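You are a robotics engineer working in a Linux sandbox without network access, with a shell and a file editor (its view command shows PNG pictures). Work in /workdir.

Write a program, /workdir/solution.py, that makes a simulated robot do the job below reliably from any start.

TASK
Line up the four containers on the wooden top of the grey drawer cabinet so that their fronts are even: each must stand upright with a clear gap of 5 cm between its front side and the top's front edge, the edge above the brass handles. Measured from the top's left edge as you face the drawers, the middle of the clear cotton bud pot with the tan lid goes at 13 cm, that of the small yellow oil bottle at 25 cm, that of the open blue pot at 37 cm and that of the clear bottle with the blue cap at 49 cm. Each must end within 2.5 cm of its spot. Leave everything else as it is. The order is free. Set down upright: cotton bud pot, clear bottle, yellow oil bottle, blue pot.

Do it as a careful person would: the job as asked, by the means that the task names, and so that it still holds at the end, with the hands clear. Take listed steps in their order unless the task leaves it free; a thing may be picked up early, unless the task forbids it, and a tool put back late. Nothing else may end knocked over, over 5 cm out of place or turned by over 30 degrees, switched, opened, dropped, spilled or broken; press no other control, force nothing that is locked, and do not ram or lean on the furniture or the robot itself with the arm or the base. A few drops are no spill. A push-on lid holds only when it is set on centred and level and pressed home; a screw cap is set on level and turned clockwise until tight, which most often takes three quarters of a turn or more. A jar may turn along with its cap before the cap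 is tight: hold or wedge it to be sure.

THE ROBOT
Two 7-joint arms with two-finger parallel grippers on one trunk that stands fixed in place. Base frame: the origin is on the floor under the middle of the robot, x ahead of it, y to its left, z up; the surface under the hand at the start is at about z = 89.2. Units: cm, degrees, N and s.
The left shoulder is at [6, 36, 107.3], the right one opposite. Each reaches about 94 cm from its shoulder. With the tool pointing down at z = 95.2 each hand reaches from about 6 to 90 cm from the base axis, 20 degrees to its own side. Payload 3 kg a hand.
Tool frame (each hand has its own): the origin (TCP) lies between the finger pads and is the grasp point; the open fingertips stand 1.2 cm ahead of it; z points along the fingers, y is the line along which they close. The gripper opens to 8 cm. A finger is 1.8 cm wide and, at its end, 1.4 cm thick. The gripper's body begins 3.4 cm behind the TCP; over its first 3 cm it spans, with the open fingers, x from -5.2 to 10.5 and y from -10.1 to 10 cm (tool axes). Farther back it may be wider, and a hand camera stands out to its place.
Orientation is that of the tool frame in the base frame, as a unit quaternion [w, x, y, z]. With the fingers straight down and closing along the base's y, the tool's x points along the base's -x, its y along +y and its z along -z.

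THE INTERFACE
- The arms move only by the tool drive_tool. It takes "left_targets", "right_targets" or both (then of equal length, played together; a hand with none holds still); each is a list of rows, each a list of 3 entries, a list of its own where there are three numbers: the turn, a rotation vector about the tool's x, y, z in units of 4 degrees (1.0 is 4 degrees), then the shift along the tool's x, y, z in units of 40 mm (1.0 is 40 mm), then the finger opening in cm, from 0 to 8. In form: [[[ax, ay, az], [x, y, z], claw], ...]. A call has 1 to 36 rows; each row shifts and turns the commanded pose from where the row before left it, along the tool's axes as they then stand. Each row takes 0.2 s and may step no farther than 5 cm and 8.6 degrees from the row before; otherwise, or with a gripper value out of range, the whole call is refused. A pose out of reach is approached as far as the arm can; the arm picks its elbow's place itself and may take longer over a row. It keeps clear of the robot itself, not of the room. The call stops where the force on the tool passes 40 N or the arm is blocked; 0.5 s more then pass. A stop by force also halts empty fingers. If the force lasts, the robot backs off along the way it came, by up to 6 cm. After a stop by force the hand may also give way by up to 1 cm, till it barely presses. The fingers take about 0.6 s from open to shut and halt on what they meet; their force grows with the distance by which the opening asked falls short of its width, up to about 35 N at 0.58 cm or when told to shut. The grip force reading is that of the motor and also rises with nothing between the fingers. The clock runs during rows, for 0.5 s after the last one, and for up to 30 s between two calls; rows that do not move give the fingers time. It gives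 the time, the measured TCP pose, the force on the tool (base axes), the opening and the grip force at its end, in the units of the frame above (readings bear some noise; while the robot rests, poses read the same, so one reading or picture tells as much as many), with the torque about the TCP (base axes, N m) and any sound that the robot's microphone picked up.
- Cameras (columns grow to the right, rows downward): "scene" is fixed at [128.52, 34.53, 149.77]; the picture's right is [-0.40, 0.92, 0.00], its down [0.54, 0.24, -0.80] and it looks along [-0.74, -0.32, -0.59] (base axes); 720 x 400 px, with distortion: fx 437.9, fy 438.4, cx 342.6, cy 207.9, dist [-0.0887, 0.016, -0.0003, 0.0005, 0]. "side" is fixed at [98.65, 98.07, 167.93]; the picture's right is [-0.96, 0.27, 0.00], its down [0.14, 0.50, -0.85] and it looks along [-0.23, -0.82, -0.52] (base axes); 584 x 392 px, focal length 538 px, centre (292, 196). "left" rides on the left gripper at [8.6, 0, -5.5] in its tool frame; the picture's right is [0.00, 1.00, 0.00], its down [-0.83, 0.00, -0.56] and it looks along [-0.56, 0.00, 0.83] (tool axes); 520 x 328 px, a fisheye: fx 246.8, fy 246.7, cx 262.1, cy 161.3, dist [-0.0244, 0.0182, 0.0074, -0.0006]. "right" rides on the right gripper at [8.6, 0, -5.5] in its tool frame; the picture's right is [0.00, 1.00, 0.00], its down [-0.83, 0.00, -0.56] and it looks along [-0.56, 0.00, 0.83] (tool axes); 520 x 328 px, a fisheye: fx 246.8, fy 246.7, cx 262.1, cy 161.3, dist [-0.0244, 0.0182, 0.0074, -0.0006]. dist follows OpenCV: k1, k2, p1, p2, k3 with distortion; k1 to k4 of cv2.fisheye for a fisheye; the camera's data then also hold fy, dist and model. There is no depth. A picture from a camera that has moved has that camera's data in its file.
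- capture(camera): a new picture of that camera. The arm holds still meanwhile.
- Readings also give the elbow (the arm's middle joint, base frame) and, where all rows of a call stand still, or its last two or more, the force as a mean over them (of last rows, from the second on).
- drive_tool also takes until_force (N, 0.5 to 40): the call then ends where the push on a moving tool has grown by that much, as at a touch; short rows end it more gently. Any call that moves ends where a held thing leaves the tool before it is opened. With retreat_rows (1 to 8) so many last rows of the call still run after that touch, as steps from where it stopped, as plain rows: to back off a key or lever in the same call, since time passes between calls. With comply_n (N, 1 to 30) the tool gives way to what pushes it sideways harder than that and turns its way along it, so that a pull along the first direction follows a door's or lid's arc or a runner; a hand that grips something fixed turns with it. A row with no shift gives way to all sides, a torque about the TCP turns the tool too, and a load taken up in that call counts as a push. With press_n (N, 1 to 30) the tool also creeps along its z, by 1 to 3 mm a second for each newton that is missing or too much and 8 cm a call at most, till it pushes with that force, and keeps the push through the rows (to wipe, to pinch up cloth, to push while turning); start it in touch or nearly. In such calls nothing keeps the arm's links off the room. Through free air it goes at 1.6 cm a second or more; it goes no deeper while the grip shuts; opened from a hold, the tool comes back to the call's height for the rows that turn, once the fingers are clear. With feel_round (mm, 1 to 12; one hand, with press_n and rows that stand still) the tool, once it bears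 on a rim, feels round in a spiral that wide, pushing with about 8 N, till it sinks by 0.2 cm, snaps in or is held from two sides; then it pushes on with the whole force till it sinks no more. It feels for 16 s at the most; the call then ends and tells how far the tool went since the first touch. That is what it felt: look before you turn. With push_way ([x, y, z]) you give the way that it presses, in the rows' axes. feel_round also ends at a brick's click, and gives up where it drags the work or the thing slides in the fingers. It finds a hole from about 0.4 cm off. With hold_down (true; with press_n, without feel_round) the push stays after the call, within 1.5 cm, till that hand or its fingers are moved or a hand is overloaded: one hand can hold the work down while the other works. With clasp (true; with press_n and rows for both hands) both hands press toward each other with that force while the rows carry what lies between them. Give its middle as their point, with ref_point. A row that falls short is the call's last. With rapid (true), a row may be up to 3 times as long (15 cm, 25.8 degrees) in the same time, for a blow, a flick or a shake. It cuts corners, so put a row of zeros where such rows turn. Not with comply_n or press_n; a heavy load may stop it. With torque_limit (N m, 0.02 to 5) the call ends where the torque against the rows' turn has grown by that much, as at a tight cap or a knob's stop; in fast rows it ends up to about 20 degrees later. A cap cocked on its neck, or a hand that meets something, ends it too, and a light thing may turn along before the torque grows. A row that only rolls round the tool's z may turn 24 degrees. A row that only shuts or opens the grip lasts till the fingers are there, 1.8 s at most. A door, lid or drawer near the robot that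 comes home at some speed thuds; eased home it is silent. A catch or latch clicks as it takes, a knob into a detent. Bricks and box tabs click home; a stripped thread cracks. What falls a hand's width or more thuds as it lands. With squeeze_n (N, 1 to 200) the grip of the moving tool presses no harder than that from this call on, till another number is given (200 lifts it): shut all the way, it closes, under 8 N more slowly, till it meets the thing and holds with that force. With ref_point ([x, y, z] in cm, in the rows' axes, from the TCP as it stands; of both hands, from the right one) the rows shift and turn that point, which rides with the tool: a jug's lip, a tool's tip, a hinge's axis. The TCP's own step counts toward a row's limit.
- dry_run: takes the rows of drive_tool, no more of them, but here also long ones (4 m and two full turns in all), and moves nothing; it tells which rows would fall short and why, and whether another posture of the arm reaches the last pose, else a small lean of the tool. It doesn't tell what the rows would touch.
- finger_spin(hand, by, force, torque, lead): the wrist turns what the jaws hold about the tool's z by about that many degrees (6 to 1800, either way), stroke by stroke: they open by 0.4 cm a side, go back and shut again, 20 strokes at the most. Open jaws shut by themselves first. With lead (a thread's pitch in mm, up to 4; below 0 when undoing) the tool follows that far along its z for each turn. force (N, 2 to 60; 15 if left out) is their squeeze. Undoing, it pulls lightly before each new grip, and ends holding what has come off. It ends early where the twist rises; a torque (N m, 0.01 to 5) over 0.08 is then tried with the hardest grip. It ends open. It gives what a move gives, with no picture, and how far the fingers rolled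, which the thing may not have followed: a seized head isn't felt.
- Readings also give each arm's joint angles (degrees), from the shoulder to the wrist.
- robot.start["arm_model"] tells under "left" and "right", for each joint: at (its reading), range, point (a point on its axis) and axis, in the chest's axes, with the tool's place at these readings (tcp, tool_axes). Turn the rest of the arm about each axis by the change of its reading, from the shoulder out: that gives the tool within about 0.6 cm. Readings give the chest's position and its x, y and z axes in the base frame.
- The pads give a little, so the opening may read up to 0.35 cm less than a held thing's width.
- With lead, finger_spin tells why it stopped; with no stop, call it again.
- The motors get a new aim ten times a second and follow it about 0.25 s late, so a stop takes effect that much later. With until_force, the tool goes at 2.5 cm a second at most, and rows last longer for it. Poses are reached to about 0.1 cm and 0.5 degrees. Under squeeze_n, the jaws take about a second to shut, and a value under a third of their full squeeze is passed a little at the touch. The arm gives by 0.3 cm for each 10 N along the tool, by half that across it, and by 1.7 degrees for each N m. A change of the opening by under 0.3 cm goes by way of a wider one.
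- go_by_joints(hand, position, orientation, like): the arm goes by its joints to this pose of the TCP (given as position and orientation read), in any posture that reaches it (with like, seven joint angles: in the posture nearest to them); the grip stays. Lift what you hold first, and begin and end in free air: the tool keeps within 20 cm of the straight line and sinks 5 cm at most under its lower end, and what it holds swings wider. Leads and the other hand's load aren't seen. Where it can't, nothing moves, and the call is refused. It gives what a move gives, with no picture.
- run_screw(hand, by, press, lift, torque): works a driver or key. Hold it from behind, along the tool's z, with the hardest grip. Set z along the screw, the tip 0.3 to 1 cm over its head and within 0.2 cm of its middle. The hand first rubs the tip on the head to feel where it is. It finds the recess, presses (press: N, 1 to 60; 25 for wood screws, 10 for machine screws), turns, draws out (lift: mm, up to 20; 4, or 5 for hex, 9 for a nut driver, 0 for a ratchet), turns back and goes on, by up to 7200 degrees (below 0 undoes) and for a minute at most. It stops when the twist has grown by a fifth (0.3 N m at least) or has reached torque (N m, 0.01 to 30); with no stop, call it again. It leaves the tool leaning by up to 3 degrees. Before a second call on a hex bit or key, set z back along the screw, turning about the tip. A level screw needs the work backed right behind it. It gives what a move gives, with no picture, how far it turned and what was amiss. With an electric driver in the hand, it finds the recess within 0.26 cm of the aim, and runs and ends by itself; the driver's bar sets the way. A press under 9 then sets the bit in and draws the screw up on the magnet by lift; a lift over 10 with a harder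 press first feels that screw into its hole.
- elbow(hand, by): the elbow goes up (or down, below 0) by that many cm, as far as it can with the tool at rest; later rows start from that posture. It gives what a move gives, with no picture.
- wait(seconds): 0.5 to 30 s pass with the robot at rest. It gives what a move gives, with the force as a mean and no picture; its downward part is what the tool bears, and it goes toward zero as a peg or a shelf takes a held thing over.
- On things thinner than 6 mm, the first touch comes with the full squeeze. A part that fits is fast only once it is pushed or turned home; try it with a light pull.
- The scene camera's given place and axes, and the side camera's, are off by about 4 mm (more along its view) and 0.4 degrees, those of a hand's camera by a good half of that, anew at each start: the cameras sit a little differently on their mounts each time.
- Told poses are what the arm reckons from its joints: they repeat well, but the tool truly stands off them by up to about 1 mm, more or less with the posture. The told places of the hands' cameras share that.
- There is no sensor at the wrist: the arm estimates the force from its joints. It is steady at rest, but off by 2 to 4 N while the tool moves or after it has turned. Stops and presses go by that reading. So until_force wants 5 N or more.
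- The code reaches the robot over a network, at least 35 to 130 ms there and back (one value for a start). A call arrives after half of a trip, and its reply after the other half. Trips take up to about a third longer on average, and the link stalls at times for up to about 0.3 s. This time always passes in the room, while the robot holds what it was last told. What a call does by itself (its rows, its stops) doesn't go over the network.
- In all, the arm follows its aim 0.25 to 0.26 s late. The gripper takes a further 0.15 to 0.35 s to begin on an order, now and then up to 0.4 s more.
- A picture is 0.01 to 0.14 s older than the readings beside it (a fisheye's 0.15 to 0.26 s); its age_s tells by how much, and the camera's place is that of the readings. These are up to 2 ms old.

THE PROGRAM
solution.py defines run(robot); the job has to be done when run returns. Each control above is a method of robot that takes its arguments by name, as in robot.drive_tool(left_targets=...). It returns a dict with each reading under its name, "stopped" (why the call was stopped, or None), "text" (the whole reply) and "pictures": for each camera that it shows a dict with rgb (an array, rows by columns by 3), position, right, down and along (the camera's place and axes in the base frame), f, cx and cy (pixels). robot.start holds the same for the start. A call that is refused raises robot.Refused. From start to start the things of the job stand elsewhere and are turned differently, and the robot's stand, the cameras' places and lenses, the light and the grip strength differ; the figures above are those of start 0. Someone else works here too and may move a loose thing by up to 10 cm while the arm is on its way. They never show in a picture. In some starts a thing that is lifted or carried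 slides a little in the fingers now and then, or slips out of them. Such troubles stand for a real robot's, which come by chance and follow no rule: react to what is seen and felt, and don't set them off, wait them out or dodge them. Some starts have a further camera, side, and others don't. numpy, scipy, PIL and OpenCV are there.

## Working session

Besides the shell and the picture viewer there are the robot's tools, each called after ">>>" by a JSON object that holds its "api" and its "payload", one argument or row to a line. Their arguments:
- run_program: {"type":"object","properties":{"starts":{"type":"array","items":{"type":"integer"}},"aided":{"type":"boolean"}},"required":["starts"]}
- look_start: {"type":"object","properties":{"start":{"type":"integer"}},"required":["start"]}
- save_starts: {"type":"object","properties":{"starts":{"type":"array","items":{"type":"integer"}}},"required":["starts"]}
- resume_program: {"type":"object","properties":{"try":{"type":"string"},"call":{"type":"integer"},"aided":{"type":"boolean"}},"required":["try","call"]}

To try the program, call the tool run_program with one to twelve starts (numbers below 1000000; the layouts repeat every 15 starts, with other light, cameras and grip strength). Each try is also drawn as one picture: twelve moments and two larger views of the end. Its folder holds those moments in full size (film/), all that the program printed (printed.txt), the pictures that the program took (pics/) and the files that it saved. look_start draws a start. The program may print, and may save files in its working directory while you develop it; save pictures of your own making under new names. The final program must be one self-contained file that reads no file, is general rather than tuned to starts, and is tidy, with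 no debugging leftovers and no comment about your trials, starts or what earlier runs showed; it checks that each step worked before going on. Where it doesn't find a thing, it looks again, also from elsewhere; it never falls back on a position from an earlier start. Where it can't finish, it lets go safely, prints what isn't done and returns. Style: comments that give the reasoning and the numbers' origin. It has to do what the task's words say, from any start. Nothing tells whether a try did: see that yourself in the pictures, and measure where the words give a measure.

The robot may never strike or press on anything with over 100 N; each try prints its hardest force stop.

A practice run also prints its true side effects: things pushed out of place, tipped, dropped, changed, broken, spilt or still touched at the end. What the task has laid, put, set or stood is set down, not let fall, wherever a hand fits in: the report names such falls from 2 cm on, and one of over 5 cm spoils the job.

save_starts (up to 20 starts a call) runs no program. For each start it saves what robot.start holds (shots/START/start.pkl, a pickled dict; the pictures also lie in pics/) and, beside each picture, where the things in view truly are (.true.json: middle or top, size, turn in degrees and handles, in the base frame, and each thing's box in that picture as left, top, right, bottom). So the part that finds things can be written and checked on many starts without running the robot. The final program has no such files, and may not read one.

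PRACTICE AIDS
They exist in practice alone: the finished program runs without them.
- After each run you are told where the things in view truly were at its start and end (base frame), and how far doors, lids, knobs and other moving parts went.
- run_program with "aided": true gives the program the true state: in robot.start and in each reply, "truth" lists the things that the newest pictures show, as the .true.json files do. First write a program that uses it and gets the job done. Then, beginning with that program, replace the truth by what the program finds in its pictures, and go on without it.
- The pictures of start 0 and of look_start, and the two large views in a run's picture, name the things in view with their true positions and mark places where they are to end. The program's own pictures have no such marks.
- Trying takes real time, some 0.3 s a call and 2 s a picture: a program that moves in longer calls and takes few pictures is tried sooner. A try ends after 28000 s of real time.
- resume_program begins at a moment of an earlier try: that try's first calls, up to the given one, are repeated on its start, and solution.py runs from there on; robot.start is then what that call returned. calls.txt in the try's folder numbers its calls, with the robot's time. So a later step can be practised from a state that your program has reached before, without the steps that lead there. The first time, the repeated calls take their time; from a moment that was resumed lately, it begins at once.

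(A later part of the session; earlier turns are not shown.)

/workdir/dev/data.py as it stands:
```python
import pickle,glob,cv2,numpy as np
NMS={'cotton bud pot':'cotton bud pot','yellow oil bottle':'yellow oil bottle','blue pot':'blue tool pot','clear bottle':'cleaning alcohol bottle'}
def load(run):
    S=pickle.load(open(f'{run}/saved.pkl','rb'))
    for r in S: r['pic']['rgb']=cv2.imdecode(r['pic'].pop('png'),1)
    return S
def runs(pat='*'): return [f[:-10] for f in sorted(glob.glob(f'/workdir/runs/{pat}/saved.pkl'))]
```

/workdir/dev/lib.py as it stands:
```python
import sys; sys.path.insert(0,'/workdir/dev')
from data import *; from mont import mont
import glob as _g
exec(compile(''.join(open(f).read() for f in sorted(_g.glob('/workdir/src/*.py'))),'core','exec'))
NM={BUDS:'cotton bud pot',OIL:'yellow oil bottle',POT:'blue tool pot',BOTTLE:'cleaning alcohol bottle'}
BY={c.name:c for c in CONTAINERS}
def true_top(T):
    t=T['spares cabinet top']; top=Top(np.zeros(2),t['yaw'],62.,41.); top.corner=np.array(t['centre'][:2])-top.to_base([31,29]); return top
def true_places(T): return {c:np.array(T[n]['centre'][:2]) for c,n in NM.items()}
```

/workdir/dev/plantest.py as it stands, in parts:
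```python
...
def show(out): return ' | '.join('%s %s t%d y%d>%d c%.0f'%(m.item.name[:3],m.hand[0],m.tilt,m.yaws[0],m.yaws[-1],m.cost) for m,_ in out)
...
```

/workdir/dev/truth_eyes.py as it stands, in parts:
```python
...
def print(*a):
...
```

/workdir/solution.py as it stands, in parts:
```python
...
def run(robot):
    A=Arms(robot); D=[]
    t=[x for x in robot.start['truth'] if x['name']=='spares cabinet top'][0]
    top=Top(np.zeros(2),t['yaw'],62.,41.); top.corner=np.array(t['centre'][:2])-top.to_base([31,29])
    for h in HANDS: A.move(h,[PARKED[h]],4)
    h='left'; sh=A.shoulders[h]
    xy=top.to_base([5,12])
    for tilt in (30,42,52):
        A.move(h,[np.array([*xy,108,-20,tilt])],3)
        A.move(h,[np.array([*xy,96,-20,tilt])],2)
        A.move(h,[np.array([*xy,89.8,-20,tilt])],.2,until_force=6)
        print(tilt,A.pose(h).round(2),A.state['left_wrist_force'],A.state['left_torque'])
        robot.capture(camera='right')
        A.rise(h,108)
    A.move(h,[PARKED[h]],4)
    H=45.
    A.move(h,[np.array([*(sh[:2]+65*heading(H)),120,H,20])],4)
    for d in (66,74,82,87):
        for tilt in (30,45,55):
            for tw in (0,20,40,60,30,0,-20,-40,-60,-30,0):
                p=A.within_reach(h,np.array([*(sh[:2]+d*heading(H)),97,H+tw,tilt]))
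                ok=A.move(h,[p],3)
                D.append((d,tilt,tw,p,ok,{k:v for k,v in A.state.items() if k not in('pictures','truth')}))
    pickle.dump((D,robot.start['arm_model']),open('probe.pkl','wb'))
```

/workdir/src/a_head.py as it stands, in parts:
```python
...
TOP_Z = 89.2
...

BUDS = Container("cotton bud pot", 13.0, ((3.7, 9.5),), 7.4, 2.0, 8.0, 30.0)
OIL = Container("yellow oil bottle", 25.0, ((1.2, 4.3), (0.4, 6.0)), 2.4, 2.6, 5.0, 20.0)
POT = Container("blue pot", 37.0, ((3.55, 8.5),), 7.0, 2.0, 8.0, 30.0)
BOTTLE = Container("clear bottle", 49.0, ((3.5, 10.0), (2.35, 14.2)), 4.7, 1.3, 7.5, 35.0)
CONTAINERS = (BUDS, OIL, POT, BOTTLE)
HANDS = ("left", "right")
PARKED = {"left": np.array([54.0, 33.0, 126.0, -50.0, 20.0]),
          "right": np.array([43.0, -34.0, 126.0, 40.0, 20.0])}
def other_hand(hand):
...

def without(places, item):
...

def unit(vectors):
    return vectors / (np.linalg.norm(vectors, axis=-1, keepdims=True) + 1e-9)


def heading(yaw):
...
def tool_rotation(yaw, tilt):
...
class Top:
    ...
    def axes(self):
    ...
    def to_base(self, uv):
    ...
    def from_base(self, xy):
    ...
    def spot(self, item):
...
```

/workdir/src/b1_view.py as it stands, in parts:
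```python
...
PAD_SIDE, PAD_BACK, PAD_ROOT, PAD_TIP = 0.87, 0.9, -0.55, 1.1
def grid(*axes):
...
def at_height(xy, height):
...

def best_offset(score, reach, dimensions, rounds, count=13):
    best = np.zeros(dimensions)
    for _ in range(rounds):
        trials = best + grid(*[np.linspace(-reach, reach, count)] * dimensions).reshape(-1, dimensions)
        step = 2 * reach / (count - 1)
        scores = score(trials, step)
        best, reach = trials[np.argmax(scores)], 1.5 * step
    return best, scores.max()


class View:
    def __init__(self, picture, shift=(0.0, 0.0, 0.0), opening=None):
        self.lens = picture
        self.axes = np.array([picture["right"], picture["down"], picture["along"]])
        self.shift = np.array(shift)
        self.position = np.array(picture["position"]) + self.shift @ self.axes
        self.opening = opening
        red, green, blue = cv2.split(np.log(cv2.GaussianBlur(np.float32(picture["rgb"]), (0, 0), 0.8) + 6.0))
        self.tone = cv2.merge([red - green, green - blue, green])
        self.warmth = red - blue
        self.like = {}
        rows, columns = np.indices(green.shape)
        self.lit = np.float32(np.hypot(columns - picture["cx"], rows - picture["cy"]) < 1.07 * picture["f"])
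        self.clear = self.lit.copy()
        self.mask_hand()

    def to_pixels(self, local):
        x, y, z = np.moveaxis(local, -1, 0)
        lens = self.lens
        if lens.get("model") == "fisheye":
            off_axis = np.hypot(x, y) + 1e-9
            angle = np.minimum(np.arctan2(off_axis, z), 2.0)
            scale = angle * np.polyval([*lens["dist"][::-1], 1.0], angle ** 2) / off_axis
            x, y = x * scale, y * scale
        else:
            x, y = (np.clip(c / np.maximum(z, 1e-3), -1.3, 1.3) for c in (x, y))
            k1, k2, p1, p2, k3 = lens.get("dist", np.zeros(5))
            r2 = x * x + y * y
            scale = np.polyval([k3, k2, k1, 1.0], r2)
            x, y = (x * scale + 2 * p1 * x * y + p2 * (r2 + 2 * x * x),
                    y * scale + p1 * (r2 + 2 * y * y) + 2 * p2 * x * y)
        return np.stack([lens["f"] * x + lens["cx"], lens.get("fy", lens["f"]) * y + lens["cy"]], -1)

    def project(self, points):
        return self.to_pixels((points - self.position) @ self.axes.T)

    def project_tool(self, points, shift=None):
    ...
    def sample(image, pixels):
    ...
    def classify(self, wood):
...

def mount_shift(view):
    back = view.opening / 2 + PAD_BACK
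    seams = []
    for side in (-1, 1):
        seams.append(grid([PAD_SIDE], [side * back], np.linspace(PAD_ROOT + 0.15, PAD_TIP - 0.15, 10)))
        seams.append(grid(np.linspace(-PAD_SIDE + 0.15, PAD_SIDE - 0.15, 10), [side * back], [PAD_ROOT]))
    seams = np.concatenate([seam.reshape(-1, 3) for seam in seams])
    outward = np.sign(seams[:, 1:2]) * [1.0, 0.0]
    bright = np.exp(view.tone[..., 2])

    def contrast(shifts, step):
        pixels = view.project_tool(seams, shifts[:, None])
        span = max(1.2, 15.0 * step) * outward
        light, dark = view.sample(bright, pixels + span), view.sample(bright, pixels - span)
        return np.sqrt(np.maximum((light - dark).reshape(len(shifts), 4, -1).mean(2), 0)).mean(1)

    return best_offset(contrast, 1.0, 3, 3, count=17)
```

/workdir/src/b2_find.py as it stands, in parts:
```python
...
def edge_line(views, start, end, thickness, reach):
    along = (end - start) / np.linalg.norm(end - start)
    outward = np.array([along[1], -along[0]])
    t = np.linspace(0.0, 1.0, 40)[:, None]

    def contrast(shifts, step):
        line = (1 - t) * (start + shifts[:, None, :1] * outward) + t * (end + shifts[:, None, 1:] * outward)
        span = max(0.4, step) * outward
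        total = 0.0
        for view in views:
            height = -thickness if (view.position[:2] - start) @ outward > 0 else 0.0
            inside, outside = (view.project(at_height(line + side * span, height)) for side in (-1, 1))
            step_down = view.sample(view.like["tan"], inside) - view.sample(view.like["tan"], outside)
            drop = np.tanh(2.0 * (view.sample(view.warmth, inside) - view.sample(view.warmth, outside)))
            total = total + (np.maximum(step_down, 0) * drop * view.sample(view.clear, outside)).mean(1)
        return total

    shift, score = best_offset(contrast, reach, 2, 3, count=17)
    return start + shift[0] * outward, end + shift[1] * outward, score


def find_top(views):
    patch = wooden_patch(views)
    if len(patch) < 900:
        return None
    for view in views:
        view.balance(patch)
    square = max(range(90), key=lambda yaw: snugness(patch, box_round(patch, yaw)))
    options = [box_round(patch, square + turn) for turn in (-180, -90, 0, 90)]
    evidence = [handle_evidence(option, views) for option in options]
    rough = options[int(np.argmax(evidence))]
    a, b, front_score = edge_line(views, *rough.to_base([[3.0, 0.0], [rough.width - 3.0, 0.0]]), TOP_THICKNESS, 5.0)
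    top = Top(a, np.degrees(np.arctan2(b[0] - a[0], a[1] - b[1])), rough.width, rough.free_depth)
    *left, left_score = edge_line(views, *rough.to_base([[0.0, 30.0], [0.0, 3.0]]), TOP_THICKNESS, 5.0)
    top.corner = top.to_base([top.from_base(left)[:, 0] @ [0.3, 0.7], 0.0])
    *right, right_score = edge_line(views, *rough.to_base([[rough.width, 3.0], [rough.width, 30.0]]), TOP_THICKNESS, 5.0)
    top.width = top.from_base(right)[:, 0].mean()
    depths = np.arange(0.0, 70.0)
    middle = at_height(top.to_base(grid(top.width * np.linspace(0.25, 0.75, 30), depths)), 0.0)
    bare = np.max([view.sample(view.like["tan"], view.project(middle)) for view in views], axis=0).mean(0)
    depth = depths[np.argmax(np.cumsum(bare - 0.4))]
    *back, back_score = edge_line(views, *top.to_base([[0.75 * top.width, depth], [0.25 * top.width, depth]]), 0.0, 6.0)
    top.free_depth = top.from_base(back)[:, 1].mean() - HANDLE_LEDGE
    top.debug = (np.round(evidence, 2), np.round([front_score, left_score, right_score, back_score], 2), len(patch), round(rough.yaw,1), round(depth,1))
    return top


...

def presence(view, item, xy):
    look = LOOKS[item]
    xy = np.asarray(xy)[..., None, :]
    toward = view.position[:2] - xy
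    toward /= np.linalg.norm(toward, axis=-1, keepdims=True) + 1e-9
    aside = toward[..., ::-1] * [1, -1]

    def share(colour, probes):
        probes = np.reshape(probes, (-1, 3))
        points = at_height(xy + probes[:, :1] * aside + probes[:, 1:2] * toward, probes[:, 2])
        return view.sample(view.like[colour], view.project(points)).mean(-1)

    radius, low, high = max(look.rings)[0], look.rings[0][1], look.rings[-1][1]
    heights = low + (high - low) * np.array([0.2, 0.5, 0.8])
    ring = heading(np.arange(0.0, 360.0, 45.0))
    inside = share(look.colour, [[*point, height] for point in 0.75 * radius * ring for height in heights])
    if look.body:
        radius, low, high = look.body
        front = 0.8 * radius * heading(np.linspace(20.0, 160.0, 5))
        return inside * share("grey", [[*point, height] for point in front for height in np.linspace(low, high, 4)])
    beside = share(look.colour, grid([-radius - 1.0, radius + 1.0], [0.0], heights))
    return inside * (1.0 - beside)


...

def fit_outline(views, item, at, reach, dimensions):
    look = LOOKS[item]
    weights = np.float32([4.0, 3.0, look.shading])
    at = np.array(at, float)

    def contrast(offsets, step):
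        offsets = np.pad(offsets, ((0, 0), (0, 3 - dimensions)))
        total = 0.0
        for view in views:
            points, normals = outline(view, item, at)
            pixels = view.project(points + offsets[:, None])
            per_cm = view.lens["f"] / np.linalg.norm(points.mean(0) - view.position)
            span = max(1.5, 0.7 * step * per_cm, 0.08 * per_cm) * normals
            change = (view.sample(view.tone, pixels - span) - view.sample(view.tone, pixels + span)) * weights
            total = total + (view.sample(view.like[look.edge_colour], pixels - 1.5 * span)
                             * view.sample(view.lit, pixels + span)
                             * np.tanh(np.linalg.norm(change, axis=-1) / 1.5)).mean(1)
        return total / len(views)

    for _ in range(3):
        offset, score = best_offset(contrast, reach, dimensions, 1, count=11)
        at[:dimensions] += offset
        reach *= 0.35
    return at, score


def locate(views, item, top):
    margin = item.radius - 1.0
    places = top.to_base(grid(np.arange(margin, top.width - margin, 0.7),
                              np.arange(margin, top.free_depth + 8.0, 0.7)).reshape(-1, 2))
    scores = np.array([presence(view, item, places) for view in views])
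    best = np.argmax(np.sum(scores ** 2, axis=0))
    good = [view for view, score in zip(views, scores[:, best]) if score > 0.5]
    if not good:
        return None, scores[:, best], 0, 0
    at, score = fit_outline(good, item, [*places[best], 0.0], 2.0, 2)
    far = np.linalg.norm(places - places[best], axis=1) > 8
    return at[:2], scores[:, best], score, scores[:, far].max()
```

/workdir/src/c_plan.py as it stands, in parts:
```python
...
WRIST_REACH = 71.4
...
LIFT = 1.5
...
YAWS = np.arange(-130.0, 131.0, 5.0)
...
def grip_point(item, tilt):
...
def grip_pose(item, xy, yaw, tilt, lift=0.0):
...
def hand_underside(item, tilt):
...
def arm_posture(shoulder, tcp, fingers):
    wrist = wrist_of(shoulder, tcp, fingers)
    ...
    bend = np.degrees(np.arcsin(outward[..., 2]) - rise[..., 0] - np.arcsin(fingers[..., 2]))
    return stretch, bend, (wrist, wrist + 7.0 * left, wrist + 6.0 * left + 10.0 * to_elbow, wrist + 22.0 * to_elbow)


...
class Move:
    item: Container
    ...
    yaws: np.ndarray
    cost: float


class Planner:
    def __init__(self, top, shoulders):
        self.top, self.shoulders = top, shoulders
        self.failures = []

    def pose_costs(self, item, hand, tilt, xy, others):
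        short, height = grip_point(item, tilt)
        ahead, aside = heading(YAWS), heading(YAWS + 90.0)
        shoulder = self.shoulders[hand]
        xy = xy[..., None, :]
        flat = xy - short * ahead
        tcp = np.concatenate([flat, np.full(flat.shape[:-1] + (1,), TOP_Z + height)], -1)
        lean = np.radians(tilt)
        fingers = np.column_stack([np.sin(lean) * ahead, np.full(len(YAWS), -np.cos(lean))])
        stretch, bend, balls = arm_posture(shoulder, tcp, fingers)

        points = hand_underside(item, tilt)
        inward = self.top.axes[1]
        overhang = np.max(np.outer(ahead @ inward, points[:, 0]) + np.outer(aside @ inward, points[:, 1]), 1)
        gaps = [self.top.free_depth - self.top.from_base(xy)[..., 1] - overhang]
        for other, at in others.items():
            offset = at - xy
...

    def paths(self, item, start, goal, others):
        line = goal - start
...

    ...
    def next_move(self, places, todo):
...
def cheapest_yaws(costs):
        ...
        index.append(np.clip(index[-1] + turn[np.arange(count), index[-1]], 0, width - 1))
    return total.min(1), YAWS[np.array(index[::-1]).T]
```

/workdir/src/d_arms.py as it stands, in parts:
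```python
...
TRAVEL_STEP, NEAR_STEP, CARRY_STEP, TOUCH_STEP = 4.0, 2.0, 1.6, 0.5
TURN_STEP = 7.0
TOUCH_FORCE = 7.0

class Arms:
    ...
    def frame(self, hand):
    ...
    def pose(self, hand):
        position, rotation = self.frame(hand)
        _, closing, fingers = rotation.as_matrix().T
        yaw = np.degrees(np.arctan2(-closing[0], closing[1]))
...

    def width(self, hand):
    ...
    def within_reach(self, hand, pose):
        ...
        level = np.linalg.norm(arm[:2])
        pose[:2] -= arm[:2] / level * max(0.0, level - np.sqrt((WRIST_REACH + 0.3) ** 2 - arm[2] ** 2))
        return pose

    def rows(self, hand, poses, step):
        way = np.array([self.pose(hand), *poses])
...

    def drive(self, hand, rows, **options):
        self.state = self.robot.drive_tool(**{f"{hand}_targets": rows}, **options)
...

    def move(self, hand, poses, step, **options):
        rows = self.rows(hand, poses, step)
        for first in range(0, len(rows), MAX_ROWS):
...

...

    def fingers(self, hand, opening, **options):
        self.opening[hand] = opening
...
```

```bash
cd /workdir && python3 - <<'EOF'
p='src/b1_view.py'; s=open(p).read()
a=s.index('def best_offset'); b=s.index('class View')
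s=s[:a]+'''def best_offset(score, reach, rounds, count):
    reach = np.array(reach, float)
    best = np.zeros(len(reach))
    for _ in range(rounds):
        trials = best + grid(*[np.linspace(-r, r, count if r else 1) for r in reach]).reshape(-1, len(reach))
        steps = 2 * reach / (count - 1)
        scores = score(trials, steps.max())
        best, reach = trials[np.argmax(scores)], 1.5 * steps
    return best, scores.max()


'''+s[b:]
s=s.replace('def __init__(self, picture, shift=(0.0, 0.0, 0.0), opening=None):','def __init__(self, picture, opening, shift=(0.0, 0.0, 0.0)):')
a=s.index('        if lens.get("model")'); b=s.index('    def project(self')
s=s[:a]+'''        off_axis = np.hypot(x, y) + 1e-9
        angle = np.minimum(np.arctan2(off_axis, z), 2.0)
        scale = angle * np.polyval([*lens["dist"][::-1], 1.0], angle ** 2) / off_axis
        return np.stack([lens["f"] * scale * x + lens["cx"], lens["fy"] * scale * y + lens["cy"]], -1)

'''+s[b:] if False else s
a=s.index('def mount_shift')
s=s[:a]+'''def mount_shift(views):
    seams = []
    for side in (-1, 1):
        seams.append(grid([PAD_SIDE], [side], np.linspace(PAD_ROOT + 0.15, PAD_TIP - 0.15, 10)))
        seams.append(grid(np.linspace(-PAD_SIDE + 0.15, PAD_SIDE - 0.15, 10), [side], [PAD_ROOT]))
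    seams = np.array([seam.reshape(-1, 3) for seam in seams])

    def contrast(shifts, step):
        span = max(1.2, 15.0 * step) * seams[..., 1:2] * [1.0, 0.0]
        total = 0.0
        for view in views:
            pixels = view.project_tool(seams * [1.0, view.opening / 2 + PAD_BACK, 1.0], shifts[:, None, None])
            bright = np.exp(view.tone[..., 2])
            rise = view.sample(bright, pixels + span) - view.sample(bright, pixels - span)
            total += np.sqrt(np.maximum(rise.mean(2), 0)).mean(1)
        return total

    return best_offset(contrast, (1.0, 1.0, 1.2), 3, 17)[0]
'''
open(p,'w').write(s)

p='src/b2_find.py'; s=open(p).read()
s=s.replace('best_offset(contrast, reach, 2, 3, count=17)','best_offset(contrast, (reach, reach), 3, 17)')
a=s.index('            inside, outside = (view.project'); b=s.index('        return total\n\n    shift, score')
s=s[:a]+'''            within, inside, outside, beyond = (view.project(at_height(line + k * span, height)) for k in (-2, -1, 1, 2))
            border = view.sample(view.like["tan"], within) * view.sample((1 - view.like["tan"]) * view.clear, beyond)
            drop = view.sample(view.warmth, inside) - view.sample(view.warmth, outside)
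            total += (border * np.tanh(2.0 * drop)).mean(1)
'''+s[b:]
s=s.replace('''    top.debug = (np.round(evidence, 2), np.round([front_score, left_score, right_score, back_score], 2), len(patch), round(rough.yaw,1), round(depth,1))
    return top
''','''    sure = min(max(evidence), front_score, left_score, right_score, back_score) > 0.15
    return top if sure and top.width > BOTTLE.from_left + BOTTLE.radius else None
''')
s=s.replace('def fit_outline(views, item, at, reach, dimensions):','def fit_outline(views, item, at, reach):')
s=s.replace('''        offsets = np.pad(offsets, ((0, 0), (0, 3 - dimensions)))
''','')
s=s.replace('''    for _ in range(3):
        offset, score = best_offset(contrast, reach, dimensions, 1, count=11)
        at[:dimensions] += offset
        reach *= 0.35
''','''    for scale in (1.0, 0.35, 0.12):
        offset, score = best_offset(contrast, scale * np.array(reach), 1, 11)
        at += offset
''')
a=s.index('def locate')
s=s[:a]+'''def candidates(views, item, top):
    margin = item.radius - 1.0
    places = top.to_base(grid(np.arange(margin, top.width - margin, 0.7),
                              np.arange(margin, top.free_depth + 4.0, 0.7)).reshape(-1, 2))
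    scores = np.array([presence(view, item, places) for view in views])
    for _ in range(3):
        best = np.argmax(np.sum(scores ** 2, axis=0))
        showing = [view for view, score in zip(views, scores[:, best]) if score > 0.5]
        if showing:
            at, fit = fit_outline(showing, item, [*places[best], 0.0], (2.0, 2.0, 0.0))
            yield fit * max(presence(view, item, at[:2]) for view in showing), at[:2]
        scores[:, np.linalg.norm(places - places[best], axis=1) < 6.0] = 0.0


def locate(views, item, top):
    quality, at = max(candidates(views, item, top), key=lambda found: found[0], default=(0.0, None))
    return at if quality > GOOD_MATCH else None
'''
s=s.replace('def presence(view','GOOD_MATCH = 0.3\n\n\ndef presence(view')
open(p,'w').write(s)

p='src/c_plan.py'; s=open(p).read()
s=s.replace('''    return stretch, bend, (wrist''','''    stretch = np.maximum(stretch, np.linalg.norm(wrist + [0.0, 0.0, 4.5] - shoulder, axis=-1))
    return stretch, bend, (wrist''')
open(p,'w').write(s)
EOF
cat > dev/t_loc.py <<'EOF'
from lib import *
import time,collections
np.set_printoptions(suppress=True,linewidth=200)
TR=collections.defaultdict(list); FA=collections.defaultdict(list); TE=[]
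for run in runs(sys.argv[1] if len(sys.argv)>1 else '*'):
    S=[r for r in load(run) if r['cam'] in HANDS]; sv=[r for r in S if r['tag'][0]=='survey']
    sh={h:mount_shift([View(r['pic'],8.) for r in S[:4] if r['cam']==h]) for h in HANDS}
    def mk(r):
        v=View(r['pic'],r['state'][r['cam']+'_width'],sh[r['cam']])
        if wood: v.classify(wood[r['cam']])
        return v
    wood=None; V=[mk(r) for r in sv[:2]]; top=find_top(V); tt=true_top(sv[0]['truth']); wood={h:v.wood for h,v in zip(HANDS,V)}
    TE.append([*tt.from_base(top.spot(BUDS))-[13,8.7],*tt.from_base(top.spot(BOTTLE))-[49,8.5],top.width,top.free_depth])
    sets=[('survey',sv[k:k+2]) for k in range(0,len(sv),2)]+[(r['tag'][0] if r['tag'][0] in('lookout','gate') else 'near',[r]) for r in S if r['tag'][0] in('lookout','gate','hover','lifted','carried')]
    for tag,rs in sets:
        V=[mk(r) for r in rs]; pl=true_places(rs[-1]['truth'])
        for c in CONTAINERS:
            if tag=='near' and c.name==rs[0]['tag'][1]: continue
            C=list(candidates(V,c,top)); t=max([q for q,a in C if np.linalg.norm(a-pl[c])<2.5],default=0); f=max([q for q,a in C if np.linalg.norm(a-pl[c])>=2.5],default=0)
            TR[tag,c.name].append(t); FA[tag,c.name].append(f)
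            if f>max(t,.25): print(run[-8:],rs[0]['tag'],rs[0]['cam'],c.name,[(round(float(q),2),top.from_base(a).round()) for q,a in C],top.from_base(pl[c]).round())
TE=np.array(TE); print(TE.mean(0).round(2),TE.std(0).round(2),TE.min(0).round(2),TE.max(0).round(2))
for k in sorted(TR): print(k,len(TR[k]),'true',np.percentile(TR[k],[0,5,25,50]).round(2),'false',np.sort(FA[k])[-4:].round(2))
EOF
cd dev; OMP_NUM_THREADS=1 python3 t_loc.py; grep -h "FAIL\|total" p0.txt p1.txt | cut -c1-120
```

```text
5_start5 ('hover', 'yellow oil bottle') left cotton bud pot [(0.34, array([ 7., 42.])), (0.19, array([12., 34.])), (0.33, array([ 7., 43.]))] [19. 21.]
[ 0.37  0.17  0.37  0.17 61.33 40.94] [0.24 0.18 0.24 0.09 0.2  0.2 ] [-0.14 -0.26 -0.14 -0.06 60.93 40.6 ] [ 0.77  0.54  0.77  0.31 61.62 41.22]
('gate', 'blue pot') 55 true [0.   0.   0.39 0.52] false [0.25 0.25 0.26 0.32]
('gate', 'clear bottle') 55 true [0. 0. 0. 0.] false [0.   0.   0.   0.07]
('gate', 'cotton bud pot') 55 true [0.   0.   0.   0.27] false [0.   0.   0.06 0.18]
('gate', 'yellow oil bottle') 55 true [0. 0. 0. 0.] false [0 0 0 0]
('lookout', 'blue pot') 52 true [0.15 0.18 0.38 0.52] false [0.27 0.28 0.3  0.31]
('lookout', 'clear bottle') 52 true [0.43 0.48 0.62 0.76] false [0 0 0 0]
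('lookout', 'cotton bud pot') 52 true [0.   0.   0.26 0.38] false [0.   0.   0.07 0.08]
('lookout', 'yellow oil bottle') 52 true [0.37 0.66 0.71 0.73] false [0 0 0 0]
('near', 'blue pot') 117 true [0.   0.   0.   0.17] false [0.24 0.25 0.27 0.36]
('near', 'clear bottle') 118 true [0. 0. 0. 0.] false [0 0 0 0]
('near', 'cotton bud pot') 118 true [0. 0. 0. 0.] false [0.   0.   0.24 0.34]
('near', 'yellow oil bottle') 118 true [0. 0. 0. 0.] false [0.   0.   0.17 0.42]
('survey', 'blue pot') 68 true [0.46 0.5  0.57 0.62] false [0.43 0.44 0.45 0.47]
('survey', 'clear bottle') 68 true [0.44 0.49 0.57 0.63] false [0 0 0 0]
('survey', 'cotton bud pot') 68 true [0.59 0.61 0.69 0.71] false [0.04 0.05 0.05 0.06]
('survey', 'yellow oil bottle') 68 true [0.49 0.62 0.67 0.7 ] false [0 0 0 0]grep: p0.txt: binary file matches
```

```bash
cd /workdir/dev; grep -a "FAIL\|total" p0.txt p1.txt | cut -c1-130; sed -i 's/if f>max(t,.25):/if f>.33:/' t_loc.py; OMP_NUM_THREADS=1 python3 t_loc.py | sed 's/array//g' | grep -v "^(" | cut -c1-150 | head -30
```

```text
p0.txt:
4_start3 ('survey', None) left blue pot [(0.59, ([37., 29.])), (0.41, ([38., 32.])), (0.24, ([34., 30.]))] [37. 29.]
4_start3 ('survey', None) left blue pot [(0.61, ([37., 29.])), (0.41, ([38., 32.])), (0.22, ([31., 31.]))] [37. 29.]
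4_start3 ('survey', None) left blue pot [(0.6, ([37., 29.])), (0.41, ([38., 32.])), (0.24, ([34., 30.]))] [37. 29.]
4_start3 ('survey', None) left blue pot [(0.65, ([36.,  8.])), (0.37, ([37., 11.])), (0.34, ([34.,  8.]))] [36.  8.]
5_start0 ('survey', None) left blue pot [(0.62, ([33., 23.])), (0.5, ([33., 26.])), (0.34, ([31., 24.]))] [33. 23.]
5_start0 ('survey', None) left blue pot [(0.66, ([33., 23.])), (0.45, ([33., 26.])), (0.34, ([31., 24.]))] [33. 23.]
5_start0 ('survey', None) left blue pot [(0.66, ([33., 23.])), (0.47, ([33., 25.])), (0.33, ([30., 24.]))] [33. 23.]
5_start0 ('survey', None) left blue pot [(0.76, ([37.,  8.])), (0.36, ([38., 11.]))] [37.  8.]
5_start1 ('survey', None) left blue pot [(0.67, ([39., 29.])), (0.4, ([40., 32.])), (0.38, ([36., 29.]))] [39. 29.]
5_start1 ('survey', None) left blue pot [(0.64, ([39., 29.])), (0.39, ([40., 32.])), (0.3, ([36., 30.]))] [39. 29.]
5_start1 ('survey', None) left blue pot [(0.63, ([39., 29.])), (0.39, ([40., 32.])), (0.31, ([36., 29.]))] [39. 29.]
5_start1 ('survey', None) left blue pot [(0.64, ([39., 29.])), (0.38, ([40., 32.])), (0.32, ([36., 29.]))] [39. 29.]
5_start1 ('carried', 'yellow oil bottle') left blue pot [(0.48, ([39., 30.])), (0.36, ([39., 32.])), (0.15, ([38., 25.]))] [39. 29.]
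_start10 ('survey', None) left blue pot [(0.55, ([35., 32.])), (0.33, ([36., 35.])), (0.3, ([32., 33.]))] [35. 32.]
_start10 ('survey', None) left blue pot [(0.56, ([35., 32.])), (0.34, ([36., 35.])), (0.3, ([32., 33.]))] [35. 32.]
_start10 ('survey', None) left blue pot [(0.57, ([35., 32.])), (0.34, ([36., 35.])), (0.3, ([32., 33.]))] [35. 32.]
_start11 ('survey', None) left blue pot [(0.65, ([35., 28.])), (0.4, ([36., 31.])), (0.36, ([32., 28.]))] [35. 28.]
_start11 ('survey', None) left blue pot [(0.68, ([35., 28.])), (0.41, ([36., 31.])), (0.35, ([32., 28.]))] [35. 28.]
_start11 ('survey', None) left blue pot [(0.5, ([37.,  8.])), (0.34, ([38., 11.]))] [37.  8.]
_start11 ('survey', None) left blue pot [(0.55, ([37.,  8.])), (0.33, ([38., 11.])), (0.12, ([31.,  7.]))] [37.  8.]
_start12 ('survey', None) left blue pot [(0.58, ([36., 23.])), (0.42, ([37., 26.])), (0.24, ([33., 24.]))] [36. 23.]
5_start2 ('survey', None) left blue pot [(0.69, ([41., 31.])), (0.42, ([43., 34.])), (0.3, ([38., 32.]))] [41. 31.]
5_start2 ('survey', None) left blue pot [(0.68, ([41., 31.])), (0.42, ([43., 34.])), (0.31, ([38., 32.]))] [41. 31.]
5_start2 ('survey', None) left blue pot [(0.68, ([41., 31.])), (0.41, ([43., 34.])), (0.36, ([38., 32.]))] [41. 31.]
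5_start4 ('survey', None) left blue pot [(0.62, ([39., 26.])), (0.44, ([40., 29.])), (0.33, ([36., 26.]))] [39. 26.]
5_start4 ('survey', None) left blue pot [(0.63, ([39., 26.])), (0.43, ([40., 29.])), (0.34, ([36., 26.]))] [39. 26.]
5_start4 ('survey', None) left blue pot [(0.64, ([39., 26.])), (0.43, ([40., 29.])), (0.33, ([36., 26.]))] [39. 26.]
5_start4 ('survey', None) left blue pot [(0.64, ([39., 26.])), (0.45, ([40., 29.])), (0.34, ([36., 26.]))] [39. 26.]
5_start4 ('survey', None) left blue pot [(0.61, ([39., 26.])), (0.43, ([40., 29.])), (0.33, ([36., 26.]))] [39. 26.]
5_start5 ('survey', None) left blue pot [(0.62, ([36., 27.])), (0.43, ([37., 29.])), (0.3, ([34., 27.]))] [36. 27.]
```

```bash
cd /workdir && cat > src/e_job.py <<'EOF'


# ---------------------------------------------------------------- looking

LOOKOUTS = (("left", 20.0, 2.0, -5.0), ("right", 52.0, 20.0, 75.0),
            ("left", 2.0, 8.0, -40.0), ("right", 40.0, 14.0, 35.0))


class Eyes:
    def __init__(self, robot, arms):
        self.robot, self.arms = robot, arms
        self.shift, self.wood = {}, {}
        self.top = None
        self.surveyed, self.corrections, self.alarms = {}, {}, []

    def picture(self, hand):
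        return self.robot.capture(camera=hand)["pictures"][hand]

    def view(self, hand):
        view = View(self.picture(hand), self.arms.width(hand), self.shift[hand])
        view.classify(self.wood[hand])
        return view

    def find_top(self):
        fingers = {hand: [View(self.robot.start["pictures"][hand], self.arms.width(hand))] for hand in HANDS}
        for change in ([0, 0, 0, 0, 0], [-8, 0, 6, 20, 0], [-4, 0, 8, -25, -10]):
            views = []
            for hand in HANDS:
                self.arms.move(hand, [PARKED[hand] + change], TRAVEL_STEP)
            for hand in HANDS:
                picture = self.picture(hand)
                fingers[hand].append(View(picture, self.arms.width(hand)))
                self.shift[hand] = mount_shift(fingers[hand])
                views.append(View(picture, self.arms.width(hand), self.shift[hand]))
            self.top = find_top(views)
            if self.top:
                self.wood = {hand: view.wood for hand, view in zip(HANDS, views)}
                break
        return self.top

    def survey(self):
        views = [self.view(hand) for hand in HANDS]
        found = {item: locate(views, item, self.top) for item in CONTAINERS}
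        for hand, u, v, turn in LOOKOUTS:
            doubtful = [item for item, (quality, _) in found.items() if quality < SURE_MATCH]
            if not doubtful:
                break
            pose = [*self.top.to_base([u, v]), TOP_Z + 35.0, self.top.yaw + turn, 0.0]
            self.arms.move(hand, [self.arms.within_reach(hand, pose)], TRAVEL_STEP)
            views.append(self.view(hand))
            self.arms.park(hand)
            found.update({item: locate(views, item, self.top) for item in doubtful})
        self.surveyed = {item: at for item, (quality, at) in found.items() if quality > FAIR_MATCH}
        places = dict(self.surveyed)
        for item, (rough, exact) in self.corrections.items():
            if item in places and distance(rough, places[item]) < 0.5:
                places[item] = exact
        return places

    def standing(self, view, item, near, rise):
        at, fit = fit_outline([view], item, [*near, 0.0], (2.0, 2.0, rise))
        if fit < FAIR_MATCH or abs(at[2]) > 0.7 or distance(at[:2], near) > 2.5:
            return None
        self.corrections[item] = (self.surveyed[item], at[:2])
        return at[:2]

    def strays(self, views, places):
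        for item, believed in places.items():
            if max(presence(view, item, believed) for view in views) < 0.5:
                quality, at = locate(views, item, self.top)
                if quality > SURE_MATCH and min(distance(at, known) for known in [believed, *self.alarms]) > 3.0:
                    self.alarms.append(at)
                    yield item


# ---------------------------------------------------------------- the job

IN_PLACE = 1.2
ROUNDS = 24


class Setback(Exception):
    pass


def require(condition, otherwise):
    if not condition:
        raise Setback(otherwise)


class Job:
    def __init__(self, robot):
        self.arms = Arms(robot)
        self.eyes = Eyes(robot, self.arms)
        self.top = self.planner = None
        self.places = {}

    def gate(self, move, pose):
        gate = np.array([*(pose[:2] - 18.0 * np.sin(np.radians(pose[4])) * heading(pose[3])), move.travel_z, *pose[3:]])
        excess = self.top.from_base(gate[:2])[1] - (self.top.free_depth - 14.0)
        gate[:2] -= max(excess, 0.0) * self.top.axes[1]
        return self.arms.within_reach(move.hand, gate)

    def confirm_place(self, move, view, near, rise):
        at = self.eyes.standing(view, move.item, near, rise)
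        require(at is not None, "it is not where it stood")
        off = distance(at, move.path[0])
        require(off < 0.3 or off < 1.0 and self.planner.fits(move, at, self.places), "it stands off the planned place")
        return at

    def confirm_others(self, move, view):
        for item in self.eyes.strays([view, self.eyes.view(other_hand(move.hand))], without(self.places, move.item)):
            raise Setback(f"the {item.name} has moved")

    def reach_round(self, move):
        arms, hand = self.arms, move.hand
        arms.opening[hand] = move.item.opening
        require(arms.move(hand, [self.gate(move, move.pick(move.path[0]))], TRAVEL_STEP), "the hand did not get there")
        at = self.confirm_place(move, self.eyes.view(hand), move.path[0], 0.0)
        above = move.pick(at)
        above[2] = move.travel_z
        way = [arms.within_reach(hand, pose) for pose in (above, move.pick(at, move.hover))]
        require(arms.can_follow(hand, way + move.carry_poses()[::3]), "the arm cannot follow the planned way")
        require(arms.move(hand, way, NEAR_STEP, until_force=BUMP_FORCE), "the hand was stopped above it")
        view = self.eyes.view(hand)
        at = self.confirm_place(move, view, at, 1.0)
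        self.confirm_others(move, view)
        way = [arms.within_reach(hand, move.pick(at, lift)) for lift in (move.hover - 0.7, 0.0)]
        require(arms.move(hand, way, TOUCH_STEP, until_force=TOUCH_FORCE), "the fingers did not get round it")

    def holds(self, move):
        return abs(self.arms.width(move.hand) - move.item.grip_width) < 0.45

    def carry(self, move):
        arms, hand = self.arms, move.hand
        arms.fingers(hand, 0.0, squeeze_n=move.item.squeeze)
        require(self.holds(move), "the fingers did not shut on it")
        require(arms.rise(hand, arms.pose(hand)[2] + LIFT, TOUCH_STEP), "it did not come up")
        poses = np.array(move.carry_poses()[1:])
        length = np.linalg.norm(np.diff(move.path, axis=0), axis=1).sum()
        for leg in np.array_split(poses, 1 + int(length / 9.0)):
            view = self.eyes.view(hand)
            held = move.held_at(arms.pose(hand))
            at, fit = fit_outline([view], move.item, held - [0.0, 0.0, LIFT / 2], (0.5, 0.5, 1.2))
            require(self.holds(move) and held[2] - at[2] < 0.6 * LIFT, "it slid in the fingers")
            self.confirm_others(move, view)
            require(arms.move(hand, leg, CARRY_STEP), "the carry was stopped")

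    def let_go(self, move):
        arms, hand = self.arms, move.hand
        if arms.opening[hand] == 0.0:
            if self.holds(move):
                down = arms.pose(hand)
                down[2] -= move.held_at(down)[2] + 0.1
                arms.move(hand, [down], 0.3, until_force=TOUCH_FORCE)
            arms.fingers(hand, move.item.opening)
        arms.rise(hand, move.pick(move.path[0], move.hover)[2], 1.0)
        arms.rise(hand, move.travel_z)
        arms.park(hand, [self.gate(move, arms.pose(hand))])

    def undone(self):
        return [item for item in CONTAINERS
                if item not in self.places or distance(self.places[item], self.top.spot(item)) > IN_PLACE]

    def run(self):
        self.top = self.eyes.find_top()
        for hand in HANDS:
            self.arms.park(hand)
        if self.top is None:
            print("The cabinet's wooden top was not found.")
            return
        self.planner = Planner(self.top, self.arms.shoulders)
        self.places = self.eyes.survey()
        for _ in range(ROUNDS):
            move = self.planner.next_move(self.places, [item for item in self.undone() if item in self.places])
            if move is None:
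                break
            try:
                self.reach_round(move)
                self.carry(move)
            except Setback as setback:
                print(f"{move.item.name}: {setback}; looking again.")
                self.planner.failures.append((move.item, move.hand, move.tilt))
            finally:
                self.let_go(move)
            self.places = self.eyes.survey()

    def report(self):
        for item in self.undone():
            if item in self.places:
                print(f"Not done: the {item.name} stands {distance(self.places[item], self.top.spot(item)):.1f} cm from its spot.")
            else:
                print(f"Not done: the {item.name} was not seen standing on the top.")
        if not self.undone():
            print("All four containers stand on their spots.")


def run(robot):
    job = Job(robot)
    try:
        job.run()
    except robot.Refused as refusal:
        print(f"The robot refused a call: {refusal}")
    job.report()
EOF
python3 - <<'EOF'
p='src/b2_find.py'; s=open(p).read()
s=s.replace('GOOD_MATCH = 0.3','FAIR_MATCH, SURE_MATCH = 0.28, 0.42')
s=s.replace('''    quality, at = max(candidates(views, item, top), key=lambda found: found[0], default=(0.0, None))
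    return at if quality > GOOD_MATCH else None''','''    return max(candidates(views, item, top), key=lambda found: found[0], default=(0.0, None))''')
open(p,'w').write(s)
p='src/a_head.py'; s=open(p).read()
s=s.replace('def unit(','def distance(a, b):\n    return np.linalg.norm(np.subtract(a, b), axis=-1)\n\n\ndef unit(')
s=s.replace('((3.7, 9.5),), 7.4,','((3.7, 9.5),), 7.25,').replace('(2.35, 14.2)), 4.7,','(2.35, 14.2)), 4.6,')
open(p,'w').write(s)
p='src/c_plan.py'; s=open(p).read()
s=s.replace('''    cost: float

''','''    cost: float

    @property
    def hover(self):
        return self.item.height - grip_point(self.item, self.tilt)[1] + 2.5

    @property
    def travel_z(self):
        below_tcp = grip_point(self.item, self.tilt)[1] - hand_underside(self.item, self.tilt)[:, 2].min()
        return TOP_Z + BOTTLE.height + 3.0 + below_tcp

    def pick(self, xy, lift=0.0):
        return grip_pose(self.item, xy, self.yaws[0], self.tilt, lift)

    def carry_poses(self):
        yaws = self.yaws.copy()
        yaws[1:-1] = ndimage.gaussian_filter1d(yaws, 1.0, mode="nearest")[1:-1]
        return [grip_pose(self.item, xy, yaw, self.tilt, LIFT) for xy, yaw in zip(self.path, yaws)]

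    def held_at(self, pose):
        short, height = grip_point(self.item, self.tilt)
        return np.array([*(pose[:2] + short * heading(pose[3])), pose[2] - TOP_Z - height])

''',1)
s=s.replace('''    def paths(self''','''    def fits(self, move, at, places):
        costs = self.pose_costs(move.item, move.hand, move.tilt, at, without(places, move.item))
        return np.isfinite(costs[YAWS == move.yaws[0]]).all()

    def paths(self''')
open(p,'w').write(s)
p='src/d_arms.py'; s=open(p).read()
s=s.replace('TOUCH_FORCE = 7.0','TOUCH_FORCE, BUMP_FORCE = 7.0, 10.0').replace('(WRIST_REACH + 0.3)','(WRIST_REACH + 0.1)')
a=s.index('        position, rotation = self.frame(hand)\n        rows = []'); b=s.index('    def drive(')
s=s[:a]+'''        return np.column_stack([np.interp(np.cumsum(pace) / pace.sum() * marks[-1], marks, column) for column in way.T])

    def rows(self, hand, poses):
        position, rotation = self.frame(hand)
        rows = []
        for pose in poses:
            turned = tool_rotation(*pose[3:])
            rows.append([((rotation.inv() * turned).as_rotvec(degrees=True) / 4.0).tolist(),
                         (rotation.inv().apply(pose[:3] - position) / 4.0).tolist(), self.opening[hand]])
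            position, rotation = pose[:3], turned
        return rows

    def can_follow(self, hand, poses):
        return "fall short" not in self.robot.dry_run(**{f"{hand}_targets": self.rows(hand, poses)})["text"]

'''+s[b:]
s=s.replace('def rows(self, hand, poses, step):','def spaced(self, hand, poses, step):').replace('rows = self.rows(hand, poses, step)','rows = self.rows(hand, self.spaced(hand, poses, step))')
s=s.replace('''    def fingers(''','''    def park(self, hand, by_way_of=()):
        self.opening[hand] = 8.0
        if distance(self.pose(hand)[:3], PARKED[hand][:3]) > 1.0:
            self.move(hand, [*by_way_of, PARKED[hand]], TRAVEL_STEP)

    def fingers(''')
open(p,'w').write(s)
EOF
cat > dev/logger.py <<'EOF'


import pickle,builtins,sys as _sys
SAVED=[]
def log(*a):
    with open('log.txt','a') as f: builtins.print(*a,file=f)
def print(*a):
    log('PRINT',*a); builtins.print(*a)
def _wrap(owner,name,show):
    get=(lambda:owner[name]) if isinstance(owner,dict) else (lambda:getattr(owner,name))
    f=get()
    def g(*a,**k):
        r=f(*a,**k); t=show(r,*a)
        if t: log(t)
        return r
    owner.__setitem__(name,g) if isinstance(owner,dict) else setattr(owner,name,g)
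_wrap(Planner,'next_move',lambda m,*a:m and 'MOVE %s %s t%d y%d>%d c%.1f %s>%s'%(m.item.name,m.hand,m.tilt,m.yaws[0],m.yaws[-1],m.cost,m.path[0].round(2),m.path[-1].round(2)))
_wrap(globals(),'locate',lambda r,v,item,top:'    locate %s n%d q%.2f %s'%(item.name,len(v),r[0],None if r[1] is None else r[1].round(2)))
_wrap(globals(),'fit_outline',lambda r,v,item,at,reach:_sys._getframe(2).f_code.co_name!='candidates' and '    fit %s %s -> %s f%.2f p%.2f'%(item.name,np.round(at,2),r[0].round(2),r[1],presence(v[0],item,r[0][:2])))
_wrap(globals(),'find_top',lambda r,v:'TOP %s shifts %s'%(r,[x.shift.round(2) for x in v]))
class Log:
    def __init__(s,r):
        s.r=r; s.start=r.start; s.Refused=r.Refused; s.T={}; s.upd(r.start); s.last=r.start
    def upd(s,r):
        for t in r.get('truth',[]):
            o=s.T.get(t['name'])
            if o and 'size' in t and (o['centre']!=t['centre'] or o['tilt']!=t['tilt']): log('        truth',t['name'],o['centre'],'->',t['centre'],'tilt',t['tilt'],'yaw',t['yaw'])
            s.T[t['name']]=t
    def __getattr__(s,n):
        def f(**k):
            r=getattr(s.r,n)(**k); s.upd(r)
            if n=='drive_tool':
                s.last=r; h='left' if 'left_targets' in k else 'right'
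                log('  t%.1f'%r['t'],h,len(k[h+'_targets']),{a:b for a,b in k.items() if 'targets' not in a} or '',r[h+'_position'],'w',r[h+'_width'],r[h+'_gripper_force'],'F',r[h+'_wrist_force'],'q',[round(x) for x in r[h+'_joint angles']],r['stopped'] or '',{a:b for a,b in r.items() if not a.startswith(('left','right','chest')) and a not in('t','text','stopped','pictures','truth')} or '')
            if n=='dry_run': log('    dry',r['text'][:300])
            if n=='capture':
                c=k['camera']; p=dict(r['pictures'][c]); p['png']=cv2.imencode('.png',p.pop('rgb'))[1]
                fr=_sys._getframe(2); fr=fr.f_back if fr.f_code.co_name=='view' else fr; m=fr.f_locals.get('move')
                SAVED.append(dict(cam=c,tag=(fr.f_code.co_name,m and m.item.name),pic=p,truth=dict(s.T),state={k:v for k,v in s.last.items() if k not in('pictures','truth')}))
                log('    pic',len(SAVED)-1,c,fr.f_code.co_name)
            return r
        return f
_run=run
def run(robot):
    try: _run(Log(robot))
    finally: pickle.dump(SAVED,open('saved.pkl','wb'))
EOF
cat > build.sh <<'EOF'
#!/bin/sh
cd /workdir; cat src/*.py > solution.py; [ "$1" = log ] && cat dev/logger.py >> solution.py; python3 -c "import ast;exec(open('solution.py').read())" && wc -l solution.py
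EOF
chmod +x build.sh; ./build.sh log; cd dev; cat p0.txt p1.txt | tr -d '\0' | grep -a "FAIL\|total" | cut -c1-130; ps aux | grep plantest | head -3
```

```text
1005 solution.py
total 94 bad 1 far 2
agent     2100  0.0  0.0   7696  3208 ?        S    02:19   0:00 timeout 1500 python3 plantest.py 2 25
agent     2102  0.0  0.0   7696  3228 ?        S    02:19   0:00 timeout 1500 python3 plantest.py 3 25
```

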